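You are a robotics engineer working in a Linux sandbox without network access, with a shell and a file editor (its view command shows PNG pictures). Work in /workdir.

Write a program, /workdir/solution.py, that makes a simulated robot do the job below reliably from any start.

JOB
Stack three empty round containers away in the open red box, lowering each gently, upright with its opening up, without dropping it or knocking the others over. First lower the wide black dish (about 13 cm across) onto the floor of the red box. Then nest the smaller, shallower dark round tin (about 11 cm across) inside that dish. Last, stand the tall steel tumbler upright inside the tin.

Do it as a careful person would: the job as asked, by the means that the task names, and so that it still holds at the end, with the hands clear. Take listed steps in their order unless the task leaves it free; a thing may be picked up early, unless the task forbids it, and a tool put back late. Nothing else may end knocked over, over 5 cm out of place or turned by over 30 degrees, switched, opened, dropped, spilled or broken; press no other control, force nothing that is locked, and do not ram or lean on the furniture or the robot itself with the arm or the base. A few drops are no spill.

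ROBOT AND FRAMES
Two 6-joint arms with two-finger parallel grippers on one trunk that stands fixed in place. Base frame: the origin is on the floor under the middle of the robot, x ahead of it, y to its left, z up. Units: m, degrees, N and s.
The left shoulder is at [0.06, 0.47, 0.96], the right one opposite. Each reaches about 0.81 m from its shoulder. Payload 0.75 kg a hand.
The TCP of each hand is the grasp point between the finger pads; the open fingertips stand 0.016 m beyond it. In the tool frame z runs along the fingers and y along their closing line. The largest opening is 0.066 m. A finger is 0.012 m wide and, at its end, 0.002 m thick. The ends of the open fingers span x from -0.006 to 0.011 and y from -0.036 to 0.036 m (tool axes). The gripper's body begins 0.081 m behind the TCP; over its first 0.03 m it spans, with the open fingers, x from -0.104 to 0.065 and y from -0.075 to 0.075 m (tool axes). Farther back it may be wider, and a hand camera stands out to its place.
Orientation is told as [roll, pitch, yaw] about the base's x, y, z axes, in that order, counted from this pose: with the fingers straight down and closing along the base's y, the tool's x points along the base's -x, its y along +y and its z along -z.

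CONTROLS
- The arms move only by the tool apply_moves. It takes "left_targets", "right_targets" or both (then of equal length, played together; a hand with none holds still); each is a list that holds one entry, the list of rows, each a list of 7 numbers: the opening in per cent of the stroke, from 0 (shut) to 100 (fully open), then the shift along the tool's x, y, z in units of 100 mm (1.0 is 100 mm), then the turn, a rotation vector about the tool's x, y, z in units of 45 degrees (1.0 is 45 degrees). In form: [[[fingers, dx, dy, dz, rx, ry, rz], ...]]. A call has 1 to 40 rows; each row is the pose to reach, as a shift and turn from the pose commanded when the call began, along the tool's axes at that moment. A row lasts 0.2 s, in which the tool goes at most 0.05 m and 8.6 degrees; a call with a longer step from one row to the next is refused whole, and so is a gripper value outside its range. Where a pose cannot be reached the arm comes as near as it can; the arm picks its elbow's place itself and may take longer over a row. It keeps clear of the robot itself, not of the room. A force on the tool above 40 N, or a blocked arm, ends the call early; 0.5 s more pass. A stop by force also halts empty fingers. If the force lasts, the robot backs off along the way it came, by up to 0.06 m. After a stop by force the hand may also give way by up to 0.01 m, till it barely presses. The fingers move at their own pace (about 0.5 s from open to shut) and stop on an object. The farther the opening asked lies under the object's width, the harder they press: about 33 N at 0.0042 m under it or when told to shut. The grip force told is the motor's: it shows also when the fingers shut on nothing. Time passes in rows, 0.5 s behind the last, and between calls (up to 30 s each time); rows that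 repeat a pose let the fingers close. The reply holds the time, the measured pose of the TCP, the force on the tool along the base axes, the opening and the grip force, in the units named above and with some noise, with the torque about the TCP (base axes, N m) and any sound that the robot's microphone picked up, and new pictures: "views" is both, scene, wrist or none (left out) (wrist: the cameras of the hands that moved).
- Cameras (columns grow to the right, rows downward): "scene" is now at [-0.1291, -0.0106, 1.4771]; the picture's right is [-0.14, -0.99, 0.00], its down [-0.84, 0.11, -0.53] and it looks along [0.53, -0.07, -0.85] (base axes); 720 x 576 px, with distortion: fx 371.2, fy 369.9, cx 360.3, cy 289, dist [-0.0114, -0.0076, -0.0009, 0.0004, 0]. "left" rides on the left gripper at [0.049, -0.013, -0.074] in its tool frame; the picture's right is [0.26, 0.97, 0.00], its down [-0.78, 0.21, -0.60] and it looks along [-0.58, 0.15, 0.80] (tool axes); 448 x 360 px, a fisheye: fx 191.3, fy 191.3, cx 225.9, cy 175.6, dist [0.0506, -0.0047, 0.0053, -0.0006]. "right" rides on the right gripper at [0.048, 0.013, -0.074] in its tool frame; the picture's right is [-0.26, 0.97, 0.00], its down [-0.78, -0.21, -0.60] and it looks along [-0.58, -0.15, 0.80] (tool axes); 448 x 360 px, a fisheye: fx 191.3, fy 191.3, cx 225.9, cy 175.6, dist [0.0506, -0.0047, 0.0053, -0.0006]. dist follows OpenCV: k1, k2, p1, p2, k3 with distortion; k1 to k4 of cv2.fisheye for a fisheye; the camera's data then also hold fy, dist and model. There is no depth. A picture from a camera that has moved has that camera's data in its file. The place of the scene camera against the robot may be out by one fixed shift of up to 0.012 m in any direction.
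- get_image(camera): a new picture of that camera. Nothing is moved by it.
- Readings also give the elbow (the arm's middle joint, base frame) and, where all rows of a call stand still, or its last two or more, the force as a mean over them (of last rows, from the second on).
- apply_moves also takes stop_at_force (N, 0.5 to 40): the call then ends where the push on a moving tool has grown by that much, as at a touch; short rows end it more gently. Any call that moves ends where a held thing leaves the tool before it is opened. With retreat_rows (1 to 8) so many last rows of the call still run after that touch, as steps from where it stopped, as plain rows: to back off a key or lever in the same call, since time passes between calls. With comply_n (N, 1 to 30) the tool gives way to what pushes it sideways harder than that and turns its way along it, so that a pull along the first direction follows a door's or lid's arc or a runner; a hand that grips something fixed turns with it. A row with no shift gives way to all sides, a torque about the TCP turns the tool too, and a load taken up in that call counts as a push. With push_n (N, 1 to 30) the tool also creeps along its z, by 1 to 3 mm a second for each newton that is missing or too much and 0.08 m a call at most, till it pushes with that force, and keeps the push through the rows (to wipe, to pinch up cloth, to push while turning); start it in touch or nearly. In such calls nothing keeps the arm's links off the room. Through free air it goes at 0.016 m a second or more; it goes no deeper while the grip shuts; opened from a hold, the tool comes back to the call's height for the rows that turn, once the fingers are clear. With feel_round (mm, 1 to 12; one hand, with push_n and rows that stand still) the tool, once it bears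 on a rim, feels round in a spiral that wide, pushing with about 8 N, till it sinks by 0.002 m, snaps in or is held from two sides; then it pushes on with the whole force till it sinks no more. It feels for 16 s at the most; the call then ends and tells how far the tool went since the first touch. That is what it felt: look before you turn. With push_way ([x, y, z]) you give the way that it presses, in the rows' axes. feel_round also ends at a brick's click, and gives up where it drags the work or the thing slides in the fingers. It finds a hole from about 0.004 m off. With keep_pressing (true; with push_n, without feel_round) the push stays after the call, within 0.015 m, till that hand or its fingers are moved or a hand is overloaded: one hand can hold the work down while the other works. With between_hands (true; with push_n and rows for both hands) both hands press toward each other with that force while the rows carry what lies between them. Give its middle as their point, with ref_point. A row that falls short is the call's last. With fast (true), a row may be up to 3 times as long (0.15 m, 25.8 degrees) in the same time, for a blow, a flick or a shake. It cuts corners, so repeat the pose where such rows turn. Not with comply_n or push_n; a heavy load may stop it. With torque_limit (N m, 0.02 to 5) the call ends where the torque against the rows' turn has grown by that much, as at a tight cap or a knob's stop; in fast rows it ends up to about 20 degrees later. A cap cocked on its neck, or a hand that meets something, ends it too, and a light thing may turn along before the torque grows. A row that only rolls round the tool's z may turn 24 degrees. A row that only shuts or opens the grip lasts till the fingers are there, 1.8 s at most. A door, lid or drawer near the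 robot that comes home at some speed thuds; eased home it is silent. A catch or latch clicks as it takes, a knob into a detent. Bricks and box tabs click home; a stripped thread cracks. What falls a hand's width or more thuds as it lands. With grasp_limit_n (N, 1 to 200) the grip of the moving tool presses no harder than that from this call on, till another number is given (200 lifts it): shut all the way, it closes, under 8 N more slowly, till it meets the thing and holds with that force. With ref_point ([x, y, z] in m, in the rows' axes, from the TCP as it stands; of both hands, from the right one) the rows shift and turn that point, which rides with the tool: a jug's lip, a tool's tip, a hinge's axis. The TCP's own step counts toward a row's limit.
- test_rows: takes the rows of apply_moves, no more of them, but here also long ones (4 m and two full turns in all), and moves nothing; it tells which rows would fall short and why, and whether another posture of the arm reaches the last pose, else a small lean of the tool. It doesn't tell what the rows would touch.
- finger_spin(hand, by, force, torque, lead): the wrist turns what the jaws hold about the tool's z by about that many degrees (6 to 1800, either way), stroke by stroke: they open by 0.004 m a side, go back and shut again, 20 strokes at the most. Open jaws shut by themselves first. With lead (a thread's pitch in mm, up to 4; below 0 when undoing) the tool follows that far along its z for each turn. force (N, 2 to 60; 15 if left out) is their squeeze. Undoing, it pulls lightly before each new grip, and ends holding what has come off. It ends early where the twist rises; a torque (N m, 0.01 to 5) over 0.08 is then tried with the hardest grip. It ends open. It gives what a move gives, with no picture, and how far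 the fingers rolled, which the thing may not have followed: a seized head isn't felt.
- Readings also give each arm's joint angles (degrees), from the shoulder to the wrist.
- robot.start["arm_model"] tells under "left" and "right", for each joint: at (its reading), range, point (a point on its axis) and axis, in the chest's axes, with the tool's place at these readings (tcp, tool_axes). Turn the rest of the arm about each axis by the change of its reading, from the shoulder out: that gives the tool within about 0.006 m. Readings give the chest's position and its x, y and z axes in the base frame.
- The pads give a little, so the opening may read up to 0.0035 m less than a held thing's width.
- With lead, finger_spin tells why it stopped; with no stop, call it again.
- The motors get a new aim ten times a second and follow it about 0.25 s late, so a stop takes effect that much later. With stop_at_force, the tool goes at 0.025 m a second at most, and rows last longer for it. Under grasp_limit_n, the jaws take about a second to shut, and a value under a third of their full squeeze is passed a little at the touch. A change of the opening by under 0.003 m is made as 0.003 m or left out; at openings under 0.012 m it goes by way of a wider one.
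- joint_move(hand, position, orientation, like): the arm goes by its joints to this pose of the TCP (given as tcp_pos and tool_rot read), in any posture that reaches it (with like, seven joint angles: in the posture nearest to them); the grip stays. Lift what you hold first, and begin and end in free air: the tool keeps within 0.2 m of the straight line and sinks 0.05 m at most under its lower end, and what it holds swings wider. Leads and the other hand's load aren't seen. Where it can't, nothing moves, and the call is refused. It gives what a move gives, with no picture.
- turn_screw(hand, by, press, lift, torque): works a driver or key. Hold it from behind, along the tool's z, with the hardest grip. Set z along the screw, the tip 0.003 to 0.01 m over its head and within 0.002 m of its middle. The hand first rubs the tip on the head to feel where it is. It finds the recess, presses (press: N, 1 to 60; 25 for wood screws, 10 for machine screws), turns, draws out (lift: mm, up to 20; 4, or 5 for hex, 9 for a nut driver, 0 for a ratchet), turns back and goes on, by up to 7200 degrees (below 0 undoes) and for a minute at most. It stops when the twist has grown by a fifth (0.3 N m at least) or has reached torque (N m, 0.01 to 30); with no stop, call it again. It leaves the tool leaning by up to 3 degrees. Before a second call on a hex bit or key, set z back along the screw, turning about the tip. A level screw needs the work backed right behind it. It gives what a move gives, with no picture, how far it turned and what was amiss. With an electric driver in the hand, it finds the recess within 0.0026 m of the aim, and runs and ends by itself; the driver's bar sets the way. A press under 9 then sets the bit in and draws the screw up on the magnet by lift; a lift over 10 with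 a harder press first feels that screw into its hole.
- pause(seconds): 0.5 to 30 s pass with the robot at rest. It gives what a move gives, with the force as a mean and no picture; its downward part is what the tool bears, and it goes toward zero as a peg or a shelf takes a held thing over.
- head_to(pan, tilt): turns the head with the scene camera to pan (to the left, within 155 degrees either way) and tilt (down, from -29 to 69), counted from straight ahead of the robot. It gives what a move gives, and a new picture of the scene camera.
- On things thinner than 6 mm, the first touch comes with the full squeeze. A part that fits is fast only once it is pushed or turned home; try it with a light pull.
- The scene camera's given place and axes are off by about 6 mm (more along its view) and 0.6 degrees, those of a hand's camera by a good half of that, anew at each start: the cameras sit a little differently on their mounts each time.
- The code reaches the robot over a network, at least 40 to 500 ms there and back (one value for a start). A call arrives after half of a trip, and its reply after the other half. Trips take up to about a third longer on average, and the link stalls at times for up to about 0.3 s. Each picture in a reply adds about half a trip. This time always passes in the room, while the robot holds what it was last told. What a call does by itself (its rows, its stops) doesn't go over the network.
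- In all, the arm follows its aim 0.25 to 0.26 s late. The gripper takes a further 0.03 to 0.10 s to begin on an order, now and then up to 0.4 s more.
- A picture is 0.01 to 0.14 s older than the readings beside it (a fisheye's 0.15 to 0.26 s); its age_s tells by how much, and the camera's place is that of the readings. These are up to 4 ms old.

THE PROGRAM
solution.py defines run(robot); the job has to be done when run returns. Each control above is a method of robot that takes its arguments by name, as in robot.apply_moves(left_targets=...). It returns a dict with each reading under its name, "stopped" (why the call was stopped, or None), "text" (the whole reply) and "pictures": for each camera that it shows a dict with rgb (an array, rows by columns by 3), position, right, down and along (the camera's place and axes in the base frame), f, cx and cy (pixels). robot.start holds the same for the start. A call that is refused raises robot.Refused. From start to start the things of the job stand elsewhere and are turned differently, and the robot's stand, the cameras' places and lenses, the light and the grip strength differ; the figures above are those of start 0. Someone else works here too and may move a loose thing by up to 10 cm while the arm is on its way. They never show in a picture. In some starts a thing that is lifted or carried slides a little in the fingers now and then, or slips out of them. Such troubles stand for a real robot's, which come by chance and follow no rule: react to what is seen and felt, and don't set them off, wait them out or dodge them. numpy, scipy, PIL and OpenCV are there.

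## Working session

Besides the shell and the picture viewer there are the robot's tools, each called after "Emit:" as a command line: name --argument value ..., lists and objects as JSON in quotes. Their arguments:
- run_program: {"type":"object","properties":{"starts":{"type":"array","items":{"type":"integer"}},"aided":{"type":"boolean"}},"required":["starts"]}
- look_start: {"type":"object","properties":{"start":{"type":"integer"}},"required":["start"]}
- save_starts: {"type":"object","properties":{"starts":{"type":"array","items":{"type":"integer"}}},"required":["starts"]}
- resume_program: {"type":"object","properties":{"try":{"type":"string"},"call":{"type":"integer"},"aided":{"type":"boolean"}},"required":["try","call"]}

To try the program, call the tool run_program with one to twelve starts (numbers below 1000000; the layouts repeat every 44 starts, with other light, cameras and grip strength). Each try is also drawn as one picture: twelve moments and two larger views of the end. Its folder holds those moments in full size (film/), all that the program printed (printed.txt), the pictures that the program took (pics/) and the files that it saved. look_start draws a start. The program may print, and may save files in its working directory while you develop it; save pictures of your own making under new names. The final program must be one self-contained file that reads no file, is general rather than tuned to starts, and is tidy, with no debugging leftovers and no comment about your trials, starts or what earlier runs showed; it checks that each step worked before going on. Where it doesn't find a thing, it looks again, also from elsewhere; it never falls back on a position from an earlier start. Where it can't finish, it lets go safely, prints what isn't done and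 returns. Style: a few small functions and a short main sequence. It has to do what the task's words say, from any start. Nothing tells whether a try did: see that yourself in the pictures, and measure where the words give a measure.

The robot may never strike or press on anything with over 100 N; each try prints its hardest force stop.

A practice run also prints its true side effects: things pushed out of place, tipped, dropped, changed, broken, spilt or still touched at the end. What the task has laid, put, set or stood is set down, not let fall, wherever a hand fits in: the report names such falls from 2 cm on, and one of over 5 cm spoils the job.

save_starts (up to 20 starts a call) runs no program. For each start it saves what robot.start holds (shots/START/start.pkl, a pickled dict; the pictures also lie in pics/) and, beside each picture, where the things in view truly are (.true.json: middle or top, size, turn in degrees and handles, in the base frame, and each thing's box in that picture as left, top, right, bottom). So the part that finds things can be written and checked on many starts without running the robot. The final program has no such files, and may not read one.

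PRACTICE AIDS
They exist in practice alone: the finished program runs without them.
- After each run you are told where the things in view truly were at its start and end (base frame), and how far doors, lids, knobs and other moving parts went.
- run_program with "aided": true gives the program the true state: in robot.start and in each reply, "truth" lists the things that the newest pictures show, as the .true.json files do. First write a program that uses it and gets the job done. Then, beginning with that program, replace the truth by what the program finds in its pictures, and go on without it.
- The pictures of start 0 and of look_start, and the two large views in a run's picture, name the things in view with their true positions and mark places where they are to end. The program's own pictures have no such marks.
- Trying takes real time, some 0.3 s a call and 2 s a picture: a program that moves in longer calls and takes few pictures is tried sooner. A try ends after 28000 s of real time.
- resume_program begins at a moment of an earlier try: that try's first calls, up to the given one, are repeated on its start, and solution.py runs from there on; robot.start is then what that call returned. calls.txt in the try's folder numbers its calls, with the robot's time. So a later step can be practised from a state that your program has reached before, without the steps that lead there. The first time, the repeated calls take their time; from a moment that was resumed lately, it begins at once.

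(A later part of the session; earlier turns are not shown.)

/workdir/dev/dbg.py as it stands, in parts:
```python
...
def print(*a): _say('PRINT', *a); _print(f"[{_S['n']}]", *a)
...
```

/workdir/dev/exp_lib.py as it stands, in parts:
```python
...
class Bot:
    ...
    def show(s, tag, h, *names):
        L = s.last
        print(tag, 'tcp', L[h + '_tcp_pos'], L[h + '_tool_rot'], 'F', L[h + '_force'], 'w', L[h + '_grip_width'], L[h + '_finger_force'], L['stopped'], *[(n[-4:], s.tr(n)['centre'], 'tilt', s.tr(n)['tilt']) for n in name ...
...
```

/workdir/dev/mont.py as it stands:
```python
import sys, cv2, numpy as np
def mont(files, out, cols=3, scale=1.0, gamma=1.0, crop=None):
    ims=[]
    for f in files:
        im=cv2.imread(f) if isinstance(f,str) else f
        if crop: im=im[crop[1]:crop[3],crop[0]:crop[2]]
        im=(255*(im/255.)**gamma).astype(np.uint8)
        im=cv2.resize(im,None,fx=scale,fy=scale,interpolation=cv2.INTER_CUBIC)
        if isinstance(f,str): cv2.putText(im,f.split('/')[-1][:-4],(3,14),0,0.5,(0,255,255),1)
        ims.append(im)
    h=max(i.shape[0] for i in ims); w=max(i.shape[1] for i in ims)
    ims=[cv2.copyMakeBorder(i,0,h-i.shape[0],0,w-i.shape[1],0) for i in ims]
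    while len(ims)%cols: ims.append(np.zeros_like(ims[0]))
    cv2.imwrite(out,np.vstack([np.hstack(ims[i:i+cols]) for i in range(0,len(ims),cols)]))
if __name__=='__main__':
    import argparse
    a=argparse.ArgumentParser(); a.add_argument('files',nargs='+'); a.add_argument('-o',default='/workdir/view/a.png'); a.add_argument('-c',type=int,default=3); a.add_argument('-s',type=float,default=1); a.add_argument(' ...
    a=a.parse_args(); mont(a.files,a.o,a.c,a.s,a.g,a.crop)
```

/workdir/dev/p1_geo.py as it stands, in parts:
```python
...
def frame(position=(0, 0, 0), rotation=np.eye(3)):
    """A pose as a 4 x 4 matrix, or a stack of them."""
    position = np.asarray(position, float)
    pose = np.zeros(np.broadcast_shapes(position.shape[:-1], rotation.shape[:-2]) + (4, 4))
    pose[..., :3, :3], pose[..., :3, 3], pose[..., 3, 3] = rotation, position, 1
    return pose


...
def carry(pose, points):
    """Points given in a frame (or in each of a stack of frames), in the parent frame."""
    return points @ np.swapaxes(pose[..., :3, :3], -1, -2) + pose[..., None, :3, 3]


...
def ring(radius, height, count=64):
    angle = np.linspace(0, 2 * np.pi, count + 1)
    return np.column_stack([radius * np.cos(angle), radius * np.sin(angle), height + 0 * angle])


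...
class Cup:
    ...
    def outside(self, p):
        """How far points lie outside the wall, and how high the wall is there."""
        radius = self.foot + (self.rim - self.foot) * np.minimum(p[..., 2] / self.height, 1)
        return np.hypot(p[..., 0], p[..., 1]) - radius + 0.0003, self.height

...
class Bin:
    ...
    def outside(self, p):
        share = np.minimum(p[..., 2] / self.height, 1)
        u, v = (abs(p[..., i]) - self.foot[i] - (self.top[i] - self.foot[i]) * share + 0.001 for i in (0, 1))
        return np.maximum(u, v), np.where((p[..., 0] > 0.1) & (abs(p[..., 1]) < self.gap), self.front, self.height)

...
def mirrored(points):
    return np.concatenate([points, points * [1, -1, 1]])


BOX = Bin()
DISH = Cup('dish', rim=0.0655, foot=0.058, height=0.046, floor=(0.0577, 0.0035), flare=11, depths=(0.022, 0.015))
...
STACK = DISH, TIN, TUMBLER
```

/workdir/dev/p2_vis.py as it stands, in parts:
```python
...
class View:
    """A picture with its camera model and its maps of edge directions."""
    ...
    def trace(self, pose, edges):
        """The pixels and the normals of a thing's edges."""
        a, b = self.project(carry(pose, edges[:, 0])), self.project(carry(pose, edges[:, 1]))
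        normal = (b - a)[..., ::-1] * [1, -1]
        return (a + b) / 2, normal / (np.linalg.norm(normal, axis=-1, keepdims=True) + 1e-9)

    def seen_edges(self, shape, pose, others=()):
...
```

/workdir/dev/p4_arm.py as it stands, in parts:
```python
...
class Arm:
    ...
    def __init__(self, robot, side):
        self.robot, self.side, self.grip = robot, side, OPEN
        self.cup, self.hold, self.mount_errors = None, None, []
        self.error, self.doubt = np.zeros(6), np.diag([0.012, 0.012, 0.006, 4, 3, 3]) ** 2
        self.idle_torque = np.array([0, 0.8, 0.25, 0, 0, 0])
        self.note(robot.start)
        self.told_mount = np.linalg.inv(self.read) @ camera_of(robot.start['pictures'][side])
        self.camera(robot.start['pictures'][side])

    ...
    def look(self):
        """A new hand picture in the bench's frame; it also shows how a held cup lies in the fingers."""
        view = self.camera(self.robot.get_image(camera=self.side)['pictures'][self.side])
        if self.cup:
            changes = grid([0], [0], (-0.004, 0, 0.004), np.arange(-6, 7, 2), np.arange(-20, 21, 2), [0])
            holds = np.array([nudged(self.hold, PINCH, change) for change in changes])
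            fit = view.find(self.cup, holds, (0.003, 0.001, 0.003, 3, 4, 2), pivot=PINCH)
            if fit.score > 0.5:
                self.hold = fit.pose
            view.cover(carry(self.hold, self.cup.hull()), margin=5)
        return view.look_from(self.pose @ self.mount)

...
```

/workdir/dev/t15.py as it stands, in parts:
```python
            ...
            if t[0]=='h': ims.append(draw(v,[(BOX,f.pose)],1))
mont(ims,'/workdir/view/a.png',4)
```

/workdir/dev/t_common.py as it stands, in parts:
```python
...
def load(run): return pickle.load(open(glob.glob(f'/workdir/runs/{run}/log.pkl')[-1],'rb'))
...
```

Emit:
run_program --starts '[3,0]' --aided true

```text
start 3: the program ran to its end; ended at 310 s after 178 calls; force stops 0; side effects: none; picture: runs/012_start3/film.png
truly, at the start (base frame, m): black parts dish middle [0.46, -0.235, 0.773], turned 81.0 degrees; scrap box middle [0.43, -0.01, 0.812], turned 90.0 degrees; round tin middle [0.431, 0.148, 0.766], turned 179.0 degrees; steel tumbler middle [0.419, 0.35, 0.807], turned 146.0 degrees
truly, at the end (base frame, m): black parts dish middle [0.467, -0.009, 0.777], turned 82.0 degrees; scrap box middle [0.43, -0.01, 0.813], turned 90.0 degrees; round tin middle [0.468, -0.01, 0.774], turned 177.0 degrees; steel tumbler middle [0.463, -0.007, 0.819], turned 177.0 degrees
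truly, parts that move: tester dial turns from 0 (shut) to 110 (open) degrees: 0 at the start, 0 to 0 on the way, 0 at the end; cooler motor shaft turns from 0 (shut) to 360 (open) degrees: -0 at the start, -0 to -0 on the way, -0 at the end
[178] The dish, the tin and the tumbler are stacked in the box.

start 0: the program ran to its end; ended at 551 s after 195 calls; force stops 0; side effects: dark bowl was dropped, not set down; socket tin was dropped, not set down; black parts dish was let fall 11 cm into its place; picture: runs/012_start0/film.png
truly, at the start (base frame, m): black parts dish middle [0.447, -0.464, 0.773], turned 55.0 degrees; scrap box middle [0.46, -0.154, 0.812], turned 93.0 degrees; round tin middle [0.423, 0.045, 0.766], turned 24.0 degrees; steel tumbler middle [0.49, 0.258, 0.807], turned -177.0 degrees
truly, at the end (base frame, m): black parts dish middle [0.473, -0.164, 0.777], turned -24.0 degrees; scrap box middle [0.459, -0.164, 0.813], turned 93.0 degrees; round tin middle [0.474, -0.163, 0.774], turned 131.0 degrees; steel tumbler middle [0.49, 0.258, 0.807], turned -177.0 degrees
truly, parts that move: tester dial turns from 0 (shut) to 110 (open) degrees: 0 at the start, 0 to 0 on the way, 0 at the end; cooler motor shaft turns from 0 (shut) to 360 (open) degrees: -0 at the start, -0 to -0 on the way, -0 at the end
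[123] Trying again: not found: red box.
[131] Trying again: not found: red box.
[139] Trying again: not found: red box.
[147] Trying again: not found: red box.
[155] Trying again: not found: red box.
[163] Trying again: not found: red box.
[171] Trying again: not found: red box.
[179] Trying again: not found: red box.
[187] Trying again: not found: red box.
[195] Trying again: not found: red box.
[195] Not stacked: tumbler.
```

```bash
cd /workdir/runs/012_start0; head -75 trace.txt | cut -c1-230; ls pics | tr '\n' ' ' | cut -c1-700
```

```text
[2]  go l [ 280.0  578.1 1080.0] calls 2 off [ 1.2  0.7  0.0  0.1 -0.0 -0.2] lean 0.00
[3]  go r [ 280.0 -578.1 1080.0] calls 1 off [-1.0  1.3 -1.9  0.8  0.1  0.1] lean 0.00
[4] SURVEY red box [ 465.0 -168.3] off [  5.0 -14.3] dish [ 453.5 -485.5] off [  6.5 -21.5] tin [424.8  31.6] off [  1.8 -13.4] tumbler [495.4 246.7] off [  5.4 -11.3] yaw 3.21 edge 0.35
[6]  go l [495.4 246.7 960.0] calls 1 off [-1.6 -1.3 -4.3  0.7  0.4 -0.6] lean 0.00
[8]   sight l tumbler 0.76 163 seen [-12.4  12.5   4.4   1.4   3.2  -0.0] err [  7.5 -10.3  -4.2   0.2  -3.3  -0.0]
[9]  go l [ 280.0  578.1 1080.0] calls 1 off [-6.1 -1.0  1.5 -0.6 -1.1  0.7] lean 0.00
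[11]  go r [ 465.0 -168.3  960.0] calls 1 off [-1.9 -0.7 -0.2 -0.5  0.1  0.5] lean 0.00
[13] front 3.21 true 3.00
[14]   sight r red box 0.97 66 seen [-4.2 10.1  1.1  0.2  0.7  0.4] err [ 2.9 -9.4 -1.1 -0.8 -0.4 -0.3]
[15]  go r [ 280.0 -578.1 1080.0] calls 1 off [-3.0  0.8  0.8  0.6 -1.3 -0.7] lean 0.00
[15] PICK right dish [ 468.9 -423.6  790.1] tooltilt 11.00 stretch 425.13 cl -102.40 q [ 11.0  42.0  91.0 -13.0  52.0  30.0] cpu 1.55
[17]  go r [ 468.9 -423.6  939.6] calls 2 off [ 2.5 -0.8  3.2 -0.1 -0.1 -0.2] lean 0.00
[18]  grip 45 w 29.90 moved [ 0.1 -0.5  2.5]
[20]   sight r dish 0.94 157 seen [-4.3  7.7 -0.0 -1.9  0.6 -0.0] err [  5.2 -16.0  -1.3  -1.2  -0.9   0.1]
[21]  go r [ 468.9 -423.6  835.1] calls 1 off [-0.1 -0.8 -0.2 -0.1  0.5  0.0] lean 0.00
[22]   sight r dish 0.90 132 seen [ 0.1  3.3  0.6 -2.9  0.2 -0.0] err [  5.1 -20.0  -0.5  -0.0  -1.2   0.0]
[23]  go r [ 468.9 -423.6  823.1] calls 1 off [ 0.4 -0.9  0.5  0.1 -0.0  0.1] lean 0.00
[26]  lower to 0.00 got 0.70 calls 3 off [1.2 0.3] w 29.90
[27]  grip 0 w 3.20 moved [ 0.5  0.0 -0.1]
[28]  go r [ 470.5 -423.4  815.7] calls 1 off [ 1.5  1.3  2.1  0.3 -0.3  0.3] lean 0.00
[29]   hold 0.77 change [-4.5 -1.9  4.2  1.5 -1.3 -1.4] held true-est (box axes) [1.5 8.2 1.3] tilt true 2 est 2.05 w 3.20
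[30]  go r [ 472.0 -422.0  943.3] calls 1 off [ 0.7 -0.0  0.4  0.2  0.0  0.2] lean 0.00
[31]   hold 0.83 change [ 0.8 -0.7  2.4  0.1  0.9  0.2] held true-est (box axes) [2.1 9.0 3.7] tilt true 3 est 1.30 w 3.20
[31] PLACE BOX [-24.0  -0.0   4.0] right dish [ 506.9 -175.8  801.9] tooltilt 9.38 stretch 572.29 cl 15.16 q [ 31.0  64.0  44.0   6.0  79.0 125.0] dip 0.00
[33]  go r [ 506.9 -175.8  946.1] calls 2 off [-1.3  0.6 -1.0 -0.4  0.1  0.1] lean 1.25
[35]   hold 0.62 change [ 0.8  0.4  0.1 -0.7  0.5  0.1] held true-est (box axes) [1.8 5.0 3.0] tilt true 4 est 1.82 w 3.20
[35]   sight r red box 0.98 34 seen [ 0.9 -8.4 -4.0  0.5 -2.1  0.1] err [  4.7 -12.8   1.5   1.0  -0.5  -0.1] held true-est (box axes) [ 2.3 -2.6 -0.3] tilt true 4 est 1.50 w 3.20
[36]  go r [ 507.1 -175.9  948.0] calls 1 off [ 0.6 -0.6  0.8  0.1  0.4 -0.8] lean 0.75
[38]  lower to 115.00 got 115.40 calls 2 off [-0.7 -0.7] w 3.20
[39]   hold 0.65 change [ 0.2 -0.1  0.2  0.0 -0.0  0.1] held true-est (box axes) [ 3.3 -2.2 -0.5] tilt true 4 est 0.78 w 3.20
[39]   sight r red box 0.91 29 seen [ 1.3 -0.1  0.4 -0.4  0.7 -0.6] err [  3.9 -12.5   1.5   0.9  -0.8   0.1] held true-est (box axes) [ 4.0 -2.3 -0.2] tilt true 4 est 0.84 w 3.20
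[40]  go r [ 507.2 -176.1  914.1] calls 1 off [-0.8  0.4 -0.2 -0.0  0.5  0.3] lean 0.00
[44]  lower to 60.00 got 59.72 calls 4 off [-0.6  0.5] w 3.20
[45]   hold 0.71 change [-0.2  0.1 -0.6 -0.1 -0.2  0.0] held true-est (box axes) [ 3.9 -2.3 -0.7] tilt true 3 est 0.10 w 3.20
[45]   sight r red box 0.71 35 seen [ 4.7 -6.0  1.6  1.3  2.6 -0.3] err [  1.8 -10.3  -0.0  -0.7  -1.3   0.3] held true-est (box axes) [ 5.4 -4.0  2.5] tilt true 3 est 1.46 w 3.20
[46]  go r [ 507.1 -176.1  859.5] calls 1 off [-1.2 -0.0 -0.5 -0.4 -0.1 -0.2] lean 0.00
[55]  lower to -4.00 got -4.89 calls 9 off [-1.0  1.3] w 3.20
[56]  grip 20 w 13.30 moved [-0.5 -0.8 -1.9]
[58]  go r [ 505.6 -175.6  919.0] calls 2 off [ 0.3 -0.2  4.0 -0.0  0.2  0.1] lean 0.00
[59]  grip 100 w 66.10 moved [ 0.7 -0.1 -3.3]
[60]   sight r red box 0.88 63 seen [ 2.1 -2.3  0.4  0.8  1.5 -1.3] err [-0.2 -7.5  0.1 -1.4 -1.8  1.1]
[60] CHECK dish 0.88 top in box [-21.9  -1.3   3.5] tilt 2.35 true [-20.1  -1.9   4.0] 0
[62]  go r [ 280.0 -578.1 1080.0] calls 2 off [ 2.7 -2.1 -5.6  0.5  0.7 -0.1] lean 0.00
[63] SURVEY red box [ 466.3 -171.3] off [  6.3 -15.3] tin [424.8  31.6] off [  1.8 -13.4] tumbler [495.4 246.7] off [  5.4 -11.3] dish [ 444.6 -173.8] off [  4.6 -14.8] yaw 3.16 edge 0.35
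[63] PICK right tin [386.4  -3.7 780.4] tooltilt 5.10 stretch 575.83 cl -109.98 q [ 53.0  67.0  43.0   5.0  69.0 -86.0] cpu 0.18
[66]  go r [386.4  -3.7 934.6] calls 3 off [ 0.7  1.6  3.7  0.4 -0.1  0.1] lean 2.00
[67]  grip 45 w 29.90 moved [0.1 0.4 1.9]
[69]   sight r tin 0.92 154 seen [ 3.2  4.1  0.2  3.8 -1.7 -0.0] err [-1.2 -7.4  1.1 -1.7 -0.1  1.2]
[73]  go r [386.4  -3.7 825.4] calls 4 off [-0.3  0.8 -0.7  0.0  0.2 -0.2] lean 0.00
[74]   sight r tin 0.92 118 seen [-4.3  3.1  1.6  0.7 -2.1  0.0] err [  3.7 -10.5   0.5  -0.3   0.2   0.6]
[75]  go r [386.4  -3.7 813.4] calls 1 off [ 0.7  0.1  0.5 -0.0  0.0 -0.1] lean 0.00
[78]  lower to 0.00 got -0.20 calls 3 off [ 2.9 -2.2] w 29.90
[79]  grip 0 w 3.20 moved [ 0.5  0.2 -1.0]
[80]  go r [389.8  -5.8 804.2] calls 1 off [ 2.7  1.3  4.6  0.4 -0.5  0.0] lean 0.00
[81]   hold 0.93 change [-2.3 -1.5 -1.5  3.7  1.0 -0.9] held true-est (box axes) [ 3.1 -4.4  1.4] tilt true 2 est 4.56 w 3.20
[82]  go r [391.8  -4.4 929.2] calls 1 off [ 0.1 -0.9 -2.7 -0.2 -0.1  0.1] lean 0.00
[83]   hold 0.89 change [ 0.1 -0.1  0.2  0.2  0.9 -0.2] held true-est (box axes) [ 2.1 -3.6  0.9] tilt true 3 est 5.03 w 3.20
[83] PLACE BOX [-21.9  -1.3   7.5] right tin [ 492.9 -191.3  790.0] tooltilt 7.46 stretch 531.00 cl 11.03 q [ 35.0  58.0  59.0  -7.0  67.0 147.0] dip 0.00
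[85]  go r [ 492.9 -191.3  929.5] calls 2 off [ 0.0  1.2 -0.4  0.2  0.1  0.0] lean 0.00
[87]   hold 0.88 change [ 0.2  0.8 -0.8 -0.4  0.5 -0.0] held true-est (box axes) [ 2.3 -2.1  0.4] tilt true 3 est 1.00 w 3.20
[87]   sight r red box 0.98 37 seen [-1.1  1.7 -3.7 -0.9  0.1 -0.3] err [  4.5 -11.7   3.4  -0.2  -0.1   0.8] held true-est (box axes) [ 1.5 -0.7 -2.4] tilt true 3 est 1.25 w 3.20
[90]  go r [ 492.4 -191.2  932.2] calls 3 off [-1.5  1.0 -0.9 -0.2  0.1  0.0] lean 0.00
[92]  lower to 115.00 got 113.50 calls 2 off [-0.6  1.1] w 3.20
[93]   hold 0.90 change [ 0.1  0.5 -1.5 -1.5 -2.2  0.4] held true-est (box axes) [ 1.2 -1.7 -4.4] tilt true 3 est 2.73 w 3.20
[93]   sight r red box 0.93 46 seen [ 5.0 -2.1  3.9  1.2  3.1 -0.6] err [-0.4 -9.1  1.6 -2.4 -1.2  1.2] held true-est (box axes) [ 5.5 -4.0 -0.4] tilt true 3 est 4.68 w 3.20
[94]  go r [ 492.4 -192.4  900.4] calls 1 off [ 0.6 -0.3  1.0  0.0 -0.6 -0.2] lean 0.00
[98]  lower to 60.00 got 60.90 calls 4 off [0.3 0.5] w 3.20
[99]   hold 0.92 change [-0.1  0.3 -0.7 -0.2 -0.2  0.0] held true-est (box axes) [ 5.8 -3.6 -0.1] tilt true 2 est 0.18 w 3.20
[99]   sight r red box 0.67 32 seen [-1.3 -2.9 -1.0 -1.4  0.2  1.3] err [ 1.1 -9.2  1.6 -1.7 -1.5  0.8] held true-est (box axes) [ 4.2 -3.9 -0.6] tilt true 2 est 0.73 w 3.20
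[102]  go r [ 492.2 -192.4  846.8] calls 3 off [-0.8  0.8  0.4  0.0 -0.0  0.0] lean 0.00
[109]  lower to -4.00 got 9.50 calls 7 off [ 0.6 -0.6] w 3.20
[110]  grip 20 w 13.30 moved [-0.4  0.5 -0.4]
[112]  go r [ 492.4 -192.6  914.3] calls 2 off [-1.3  1.0  0.1 -0.2 -0.0  0.3] lean 0.00
[113]  grip 100 w 66.10 moved [0.9 2.0 7.9]
[114]   sight r red box 0.85 62 seen [ 1.4 -7.9  1.9  1.1  1.0 -1.0] err [-0.0 -1.8  0.4 -2.1 -1.8  1.3]
000_left.json 000_left.png 000_right.json 000_right.png 000_scene.json 000_scene.png 006_scene.json 006_scene.png 007_left.json 007_left.png 010_scene.json 010_scene.png 011_left.json 011_left.png 014_right.json 014_right.png 017_scene.json 017_scene.png 018_right.json 018_right.png 019_right.json 019_right.png 026_scene.json 026_scene.png 027_right.json 027_right.png 029_right.json 029_right.png 038_right.json 038_right.png 041_right.json 041_right.png 045_scene.json 045_scene.png 046_right.json 046_right.png 051_right.json 051_right.png 059_right.json 059_right.png 078_right.json 078_right.png 082_scene.json 082_scene.png 088_scene.json 088_scene.png 089_right.json 089_right.png 095_right.
```

```bash
cd /workdir/dev; cat > show.py <<'EOF'
# show.py run n1 n2 ... : the wrist/scene pictures of these calls with the fits drawn in
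from t_common import *
L=load(sys.argv[1]); ns=list(map(int,sys.argv[2:])); ims=[]; SH={s.name:s for s in (BOX,*STACK)}
for t,r in L:
    if t in('get_image','head_to') and r['n'] in ns:
        p=list(r['pictures'].values())[0]; v=View(p); im=(255*(p['rgb'][...,::-1]/255.)**.7).astype(np.uint8); sc=1.5 if p['model']=='fisheye' else .93
        im=cv2.resize(im,None,fx=sc,fy=sc,interpolation=cv2.INTER_CUBIC); txt=str(r['n'])
        for t2,f in L:
            if t2=='fit' and f['n']==r['n']:
                v.eye,v.axes=f['eye'],f['axes']; v.clear=np.unpackbits(f['clear'])[:v.clear.size].reshape(v.clear.shape).astype(np.float32)
                e=v.seen_edges(SH[f['name']],f['pose']); txt+=f" {f['name']} {f['score']:.2f}"
                if len(e):
                    for u in v.trace(f['pose'],e)[0]: cv2.circle(im,tuple(int(round(x*16)) for x in (u+.5)*sc-.5),18,(0,255,0) if f['name']=='red box' else (255,255,0),-1,cv2.LINE_AA,4)
        cv2.putText(im,txt,(3,16),0,.55,(0,255,255),1); ims.append(im)
mont(ims,'/workdir/view/a.png',min(3,len(ims)))
EOF
grep -n "sight\|hold" ../runs/012_start0/trace.txt | cut -d']' -f1 | cut -d'[' -f2 | uniq | tr '\n' ' '
```

```text
8 14 20 22 29 31 35 39 45 60 69 74 81 83 87 93 99 114 
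```

```bash
cd /workdir/dev; sed -n 76,82p ../runs/012_start0/trace.txt | cut -c1-200; python show.py 012_start0 45 93 99 114 123 116; cat > steps.py <<'EOF'
from t_common import *
L=load(sys.argv[1]); a,b=int(sys.argv[2]),int(sys.argv[3]); R={r['n']:r for t,r in L if t=='apply_moves'}
for t,r in L:
    if t=='step' and a<=r['n']<=b:
        h=r['side']; print(r['n'],'asked',1000*(r['aim']-r['before'])[:3,3],'got',1000*(r['read']-r['before'])[:3,3],'F',R[r['n']][h+'_force'],'tau',r['torque'][:5],'idle',r['idle'][:5],'w %.1f'%(1000*r['width']),'rows',len(R[r['n']]['kw'][h+'_targets'][0]))
EOF
python steps.py 012_start0 100 113; grep -A22 "PLACE BOX.*tin" ../runs/012_start3/trace.txt | cut -c1-200
```

```text
[114] CHECK tin 0.58 top in box [-2.9 -7.9 21.3] tilt 4.58 true [15.0  0.2  8.0] 0
[115]  go r [ 280.0 -578.1 1080.0] calls 1 off [-1.2 -1.3 -3.7  0.8 -0.6 -0.5] lean 0.00
[123] PRINT Trying again: not found: red box.
[131] PRINT Trying again: not found: red box.
[139] PRINT Trying again: not found: red box.
[147] PRINT Trying again: not found: red box.
[155] PRINT Trying again: not found: red box.
100 asked [-1.4  0.2  0. ] got [-2.2 -0.1 -3.1] F [5.5, 3.4, 3.7] tau [-0.2 -1.4 -1.8  0.1  0.4] idle [ 0.3  1.2  0.5 -0.   0. ] w 3.2 rows 4
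101 asked [0.9 0.2 3.1] got [1.7 1.2 6.3] F [15.1, 10.7, -4.0] tau [ 0.1  3.9 -0.9  0.1  0.4] idle [0.3 1.2 0.5 0.  0. ] w 3.2 rows 4
102 asked [-0.8 -1.  -3.2] got [-1.6 -0.2 -2.8] F [-7.5, -5.6, 1.7] tau [-0.2 -1.8  0.5  0.   0.5] idle [0.3 1.3 0.5 0.  0. ] w 3.2 rows 4
103 asked [  0.8  -0.8 -15. ] got [  3.1  -4.2 -14.8] F [4.0, 2.7, 5.3] tau [ 0.  -2.5 -2.1 -0.1  0.5] idle [-0.3  0.6  0.3  0.   0.1] w 3.2 rows 5
104 asked [ -2.3   3.4 -15. ] got [ -2.7   3.6 -14.1] F [4.9, 2.7, 5.3] tau [-0.3 -2.5 -2.2 -0.1  0.4] idle [0.1 0.6 0.3 0.  0. ] w 3.2 rows 5
105 asked [  0.4  -0.2 -15. ] got [ -0.4   1.1 -17.2] F [-3.3, -2.6, 4.3] tau [-0.1 -2.5 -0.6  0.1  0.2] idle [ 0.1  0.6  0.3 -0.  -0.2] w 3.2 rows 5
106 asked [ 0.8 -1.3 -4. ] got [-0.7 -0.7 -5.4] F [9.3, 8.1, 5.1] tau [ 0.8 -2.2 -3.1 -0.1  0.4] idle [ 0.1  0.6 -0.7 -0.   0. ] w 3.2 rows 3
107 asked [ 1.5 -0.6 -4. ] got [ 0.9 -0.1 -0.3] F [-18.0, -10.6, 3.6] tau [ 0.8 -2.8  2.  -0.   0. ] idle [ 0.1  0.6 -0.7 -0.   0. ] w 3.2 rows 5
108 asked [ 0.6 -0.5 -4. ] got [ 1.3 -0.1 -2.2] F [1.3, 4.0, 6.0] tau [ 1.4 -3.1 -2.1 -0.  -0. ] idle [ 0.1  0.6 -0.7 -0.  -0.4] w 3.2 rows 5
109 asked [-0.7 -0.4 -4. ] got [-0.1 -1.   1.4] F [-17.4, -9.9, 5.9] tau [ 0.9 -4.   1.3  0.2 -0.4] idle [ 0.1  0.6 -0.7 -0.  -0.4] w 3.2 rows 5
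111 asked [  0.    0.  120.1] got [ -1.6  -5.3 100.8] F [-1.3, -0.5, -11.2] tau [ 0.2  5.8  3.5 -0.1 -0.5] idle [ 0.1  0.6  1.1 -0.  -0.1] w 13.3 rows 14
112 asked [ 1.6  5.3 19.3] got [ 0.3  6.3 19.4] F [2.2, 1.3, -8.1] tau [-0.1  4.7  2.3 -0.2 -0.1] idle [ 0.3  1.6 -0.1 -0.   0.3] w 13.3 rows 3
[91] PLACE BOX [40.1  2.0  7.5] left tin [415.6  10.8 793.4] tooltilt 2.83 stretch 591.60 cl 10.52 q [ -51.0   72.0   29.0   -3.0   80.0 -125.0] dip 0.00
[94]  go l [415.6  10.8 937.8] calls 3 off [-0.5  0.3 -3.7  0.2  0.5  0.2] lean 5.25
[96]   hold 0.80 change [ 0.6  1.8 -0.8  0.1  0.8  0.0] held true-est (box axes) [ 0.4 -1.0  2.8] tilt true 5 est 5.40 w 2.00
[96]   sight l red box 0.95 25 seen [ 2.7  0.8 -3.2 -0.2  0.7  0.4] err [-4.6  9.6  3.1 -2.5  1.5  0.6] held true-est (box axes) [2.6 0.4 1.0] tilt true 5 est 5.25 w 2.00
[97]  go l [417.4  10.4 931.5] calls 1 off [ 1.6 -0.3 -1.0 -0.1 -0.3 -0.0] lean 5.50
[98]  lower to 115.00 got 113.68 calls 1 off [-2.0  3.9] w 2.00
[99]   hold 0.86 change [-0.1  0.6 -0.8 -0.1 -0.2 -0.0] held true-est (box axes) [2.9 0.2 0.3] tilt true 3 est 3.65 w 2.00
[99]   sight l red box 0.93 17 seen [-7.7  0.1 -8.2 -0.2 -0.1 -0.3] err [-4.1  9.8  4.1 -2.4  1.5  0.7] held true-est (box axes) [ 2.4 -0.1 -0.7] tilt true 3 est 3.60 w 2.00
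[105]  go l [417.9  10.3 907.2] calls 6 off [ 1.3 -1.6  2.1 -0.6 -0.4  0.1] lean 3.75
[109]  lower to 60.00 got 55.87 calls 4 off [ 0.9 -0.6] w 2.00
[110]   hold 0.76 change [-0.2  0.1 -0.1  0.1 -0.1 -0.0] held true-est (box axes) [ 2.1 -1.4 -0.5] tilt true 3 est 1.82 w 2.00
[110]   sight l red box 0.58 23 seen [-6.1  0.2  1.1  1.4 -0.6 -1.7] err [-1.7  9.5  3.1 -3.1  1.0  1.3] held true-est (box axes) [-0.4 -1.4  0.3] tilt true 3 est 2.36 w 2.00
[111]  go l [418.1  10.2 846.4] calls 1 off [ 0.3 -0.1 -1.4  0.3  0.2  0.5] lean 1.25
[118]  lower to -4.00 got 5.58 calls 7 off [ 1.1 -2.5] w 2.00
[119]  grip 20 w 12.90 moved [ 0.0  0.6 -1.2]
[120]  go l [419.2   8.3 914.5] calls 1 off [ 0.2  1.0  1.9 -0.1 -0.6  0.2] lean 5.50
[121]  grip 100 w 66.10 moved [ 0.2 -0.8  3.3]
[122]   sight l red box 0.92 62 seen [5.6 0.3 1.6 0.1 1.5 0.5] err [-5.8  9.3  2.0 -2.8  0.6  0.8]
[122] CHECK tin 0.93 top in box [34.5 -1.8 17.6] tilt 1.71 true [38.0 -0.0  8.0] 0
[124]  go l [ 280.0  578.1 1080.0] calls 2 off [ 2.7  0.4 -3.7 -0.6  0.9 -0.0] lean 0.00
[125] SURVEY red box [422.9  -8.5] off [-7.1  1.5] tumbler [417.7 355.5] off [-1.3  5.5] dish [463.0  -6.4] off [-4.0  2.6] tin [457.4 -10.2] off [-10.6  -0.2] yaw 0.08 edge 0.30
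[125] PICK left tumbler [391.5 379.3 854.2] tooltilt 20.38 stretch 382.73 cl -37.15 q [ -5.0  27.0 103.0 -21.0  61.0 -41.0] cpu 0.05
[126]  go l [391.5 379.3 935.1] calls 1 off [-1.1  2.0 -3.0  0.5  0.5 -0.6] lean 0.00
```

View /workdir/view/a.png

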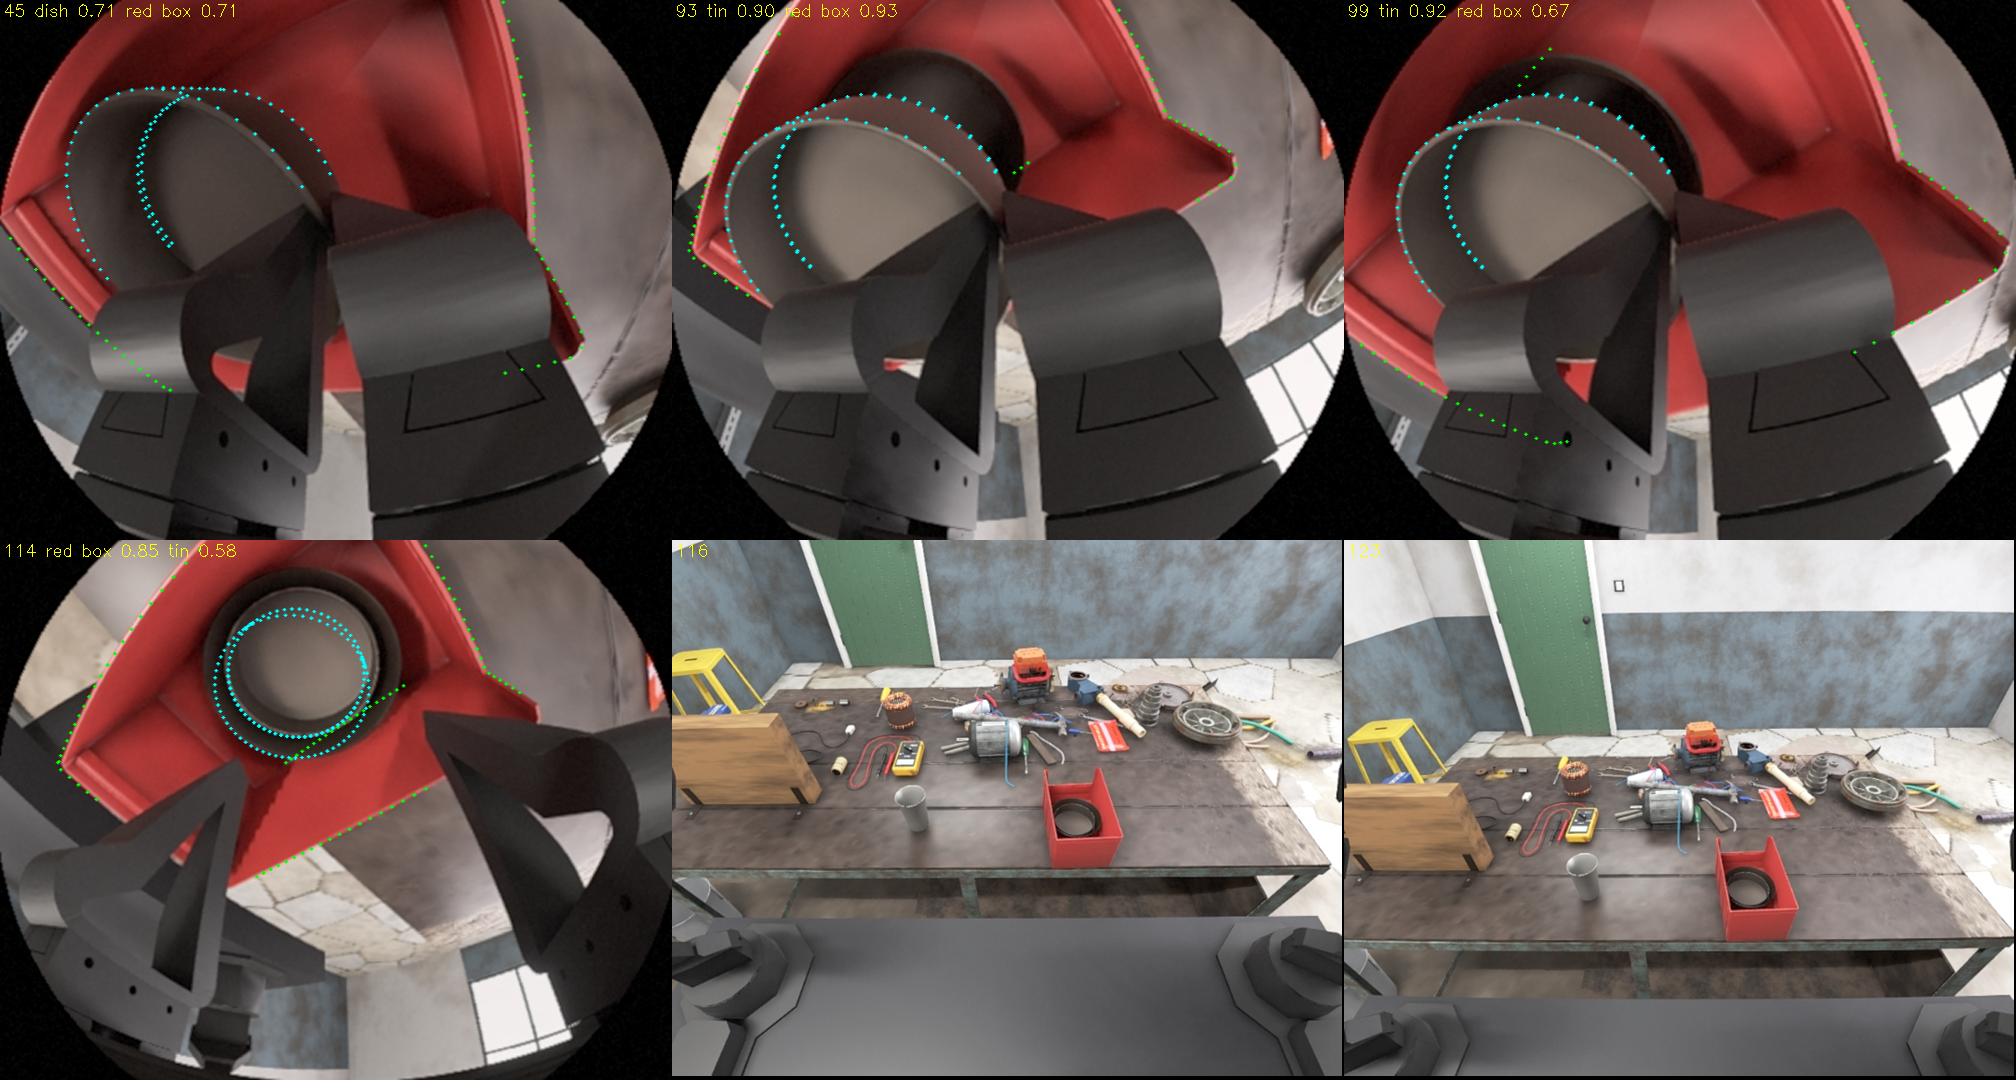

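```bash
cd /workdir/dev; cat > t20.py <<'EOF'
from t_common import *
for run,n_look,n_stop in (('012_start0',99,109),('012_start3',110,118)):
    L=load(run); r=[r for t,r in L if t=='get_image' and r['n']==n_look][0]; h=list(r['pictures'])[0]
    T={t['name']:t for t in r['truth']}; F={f['name']:f for t,f in L if t=='fit' and f['n']==n_look}
    hold=F['tin']['pose']; cam_tool=frame(F['tin']['eye'],F['tin']['axes']); K=frame(F['red box']['eye'],F['red box']['axes'])@np.linalg.inv(cam_tool)
    c=carry(K@hold,np.array([[0,0,.016]]))[0]; K=frame(np.array(T['round tin']['centre'])-c)@K
    S={s['n']:s for t,s in L if t=='step'}; K=frame((S[n_stop]['read']-S[n_look+1]['before'])[:3,3])@K
    D=frame([*T['black parts dish']['centre'][:2],.754]); Kd=np.linalg.inv(D)@K
    print(run,'depth',1000*(.032-carry(np.linalg.inv(hold),np.array([[.004,0,.016]]))[0,2]),'tin foot in dish',1000*(Kd@hold)[:3,3],'tip',1000*carry(Kd,np.array([[.004,0,.016]]))[0])
    tip,root=np.array([.004,.0016,.016]),np.array([0,.0016,-.05])
    P=carry(Kd,mirrored(np.concatenate([np.linspace(tip+(.006*x,.003,0),root+(.028*x,.027,0),67) for x in(-1,1)])))
    P=P[P[:,2]<.046]; print(' finger to outer wall surface',-1000*DISH.outside(P)[0].max(),' tin foot',-1000*DISH.outside(carry(Kd@hold,ring(.053,0)))[0].max())
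EOF
python t20.py
```

```text
012_start0 depth 20.685684779224438 tin foot in dish [ 3.3 -3.5 12.8] tip [ 52.  -19.6  24.1]
 finger to outer wall surface -3.7621198312582282  tin foot 2.0241129935940854
012_start3 depth 13.669032791498799 tin foot in dish [-0.1 -3.3 10.9] tip [-48.1   9.7  27.8]
 finger to outer wall surface 4.1536464447372525  tin foot 3.3915793769779703
```

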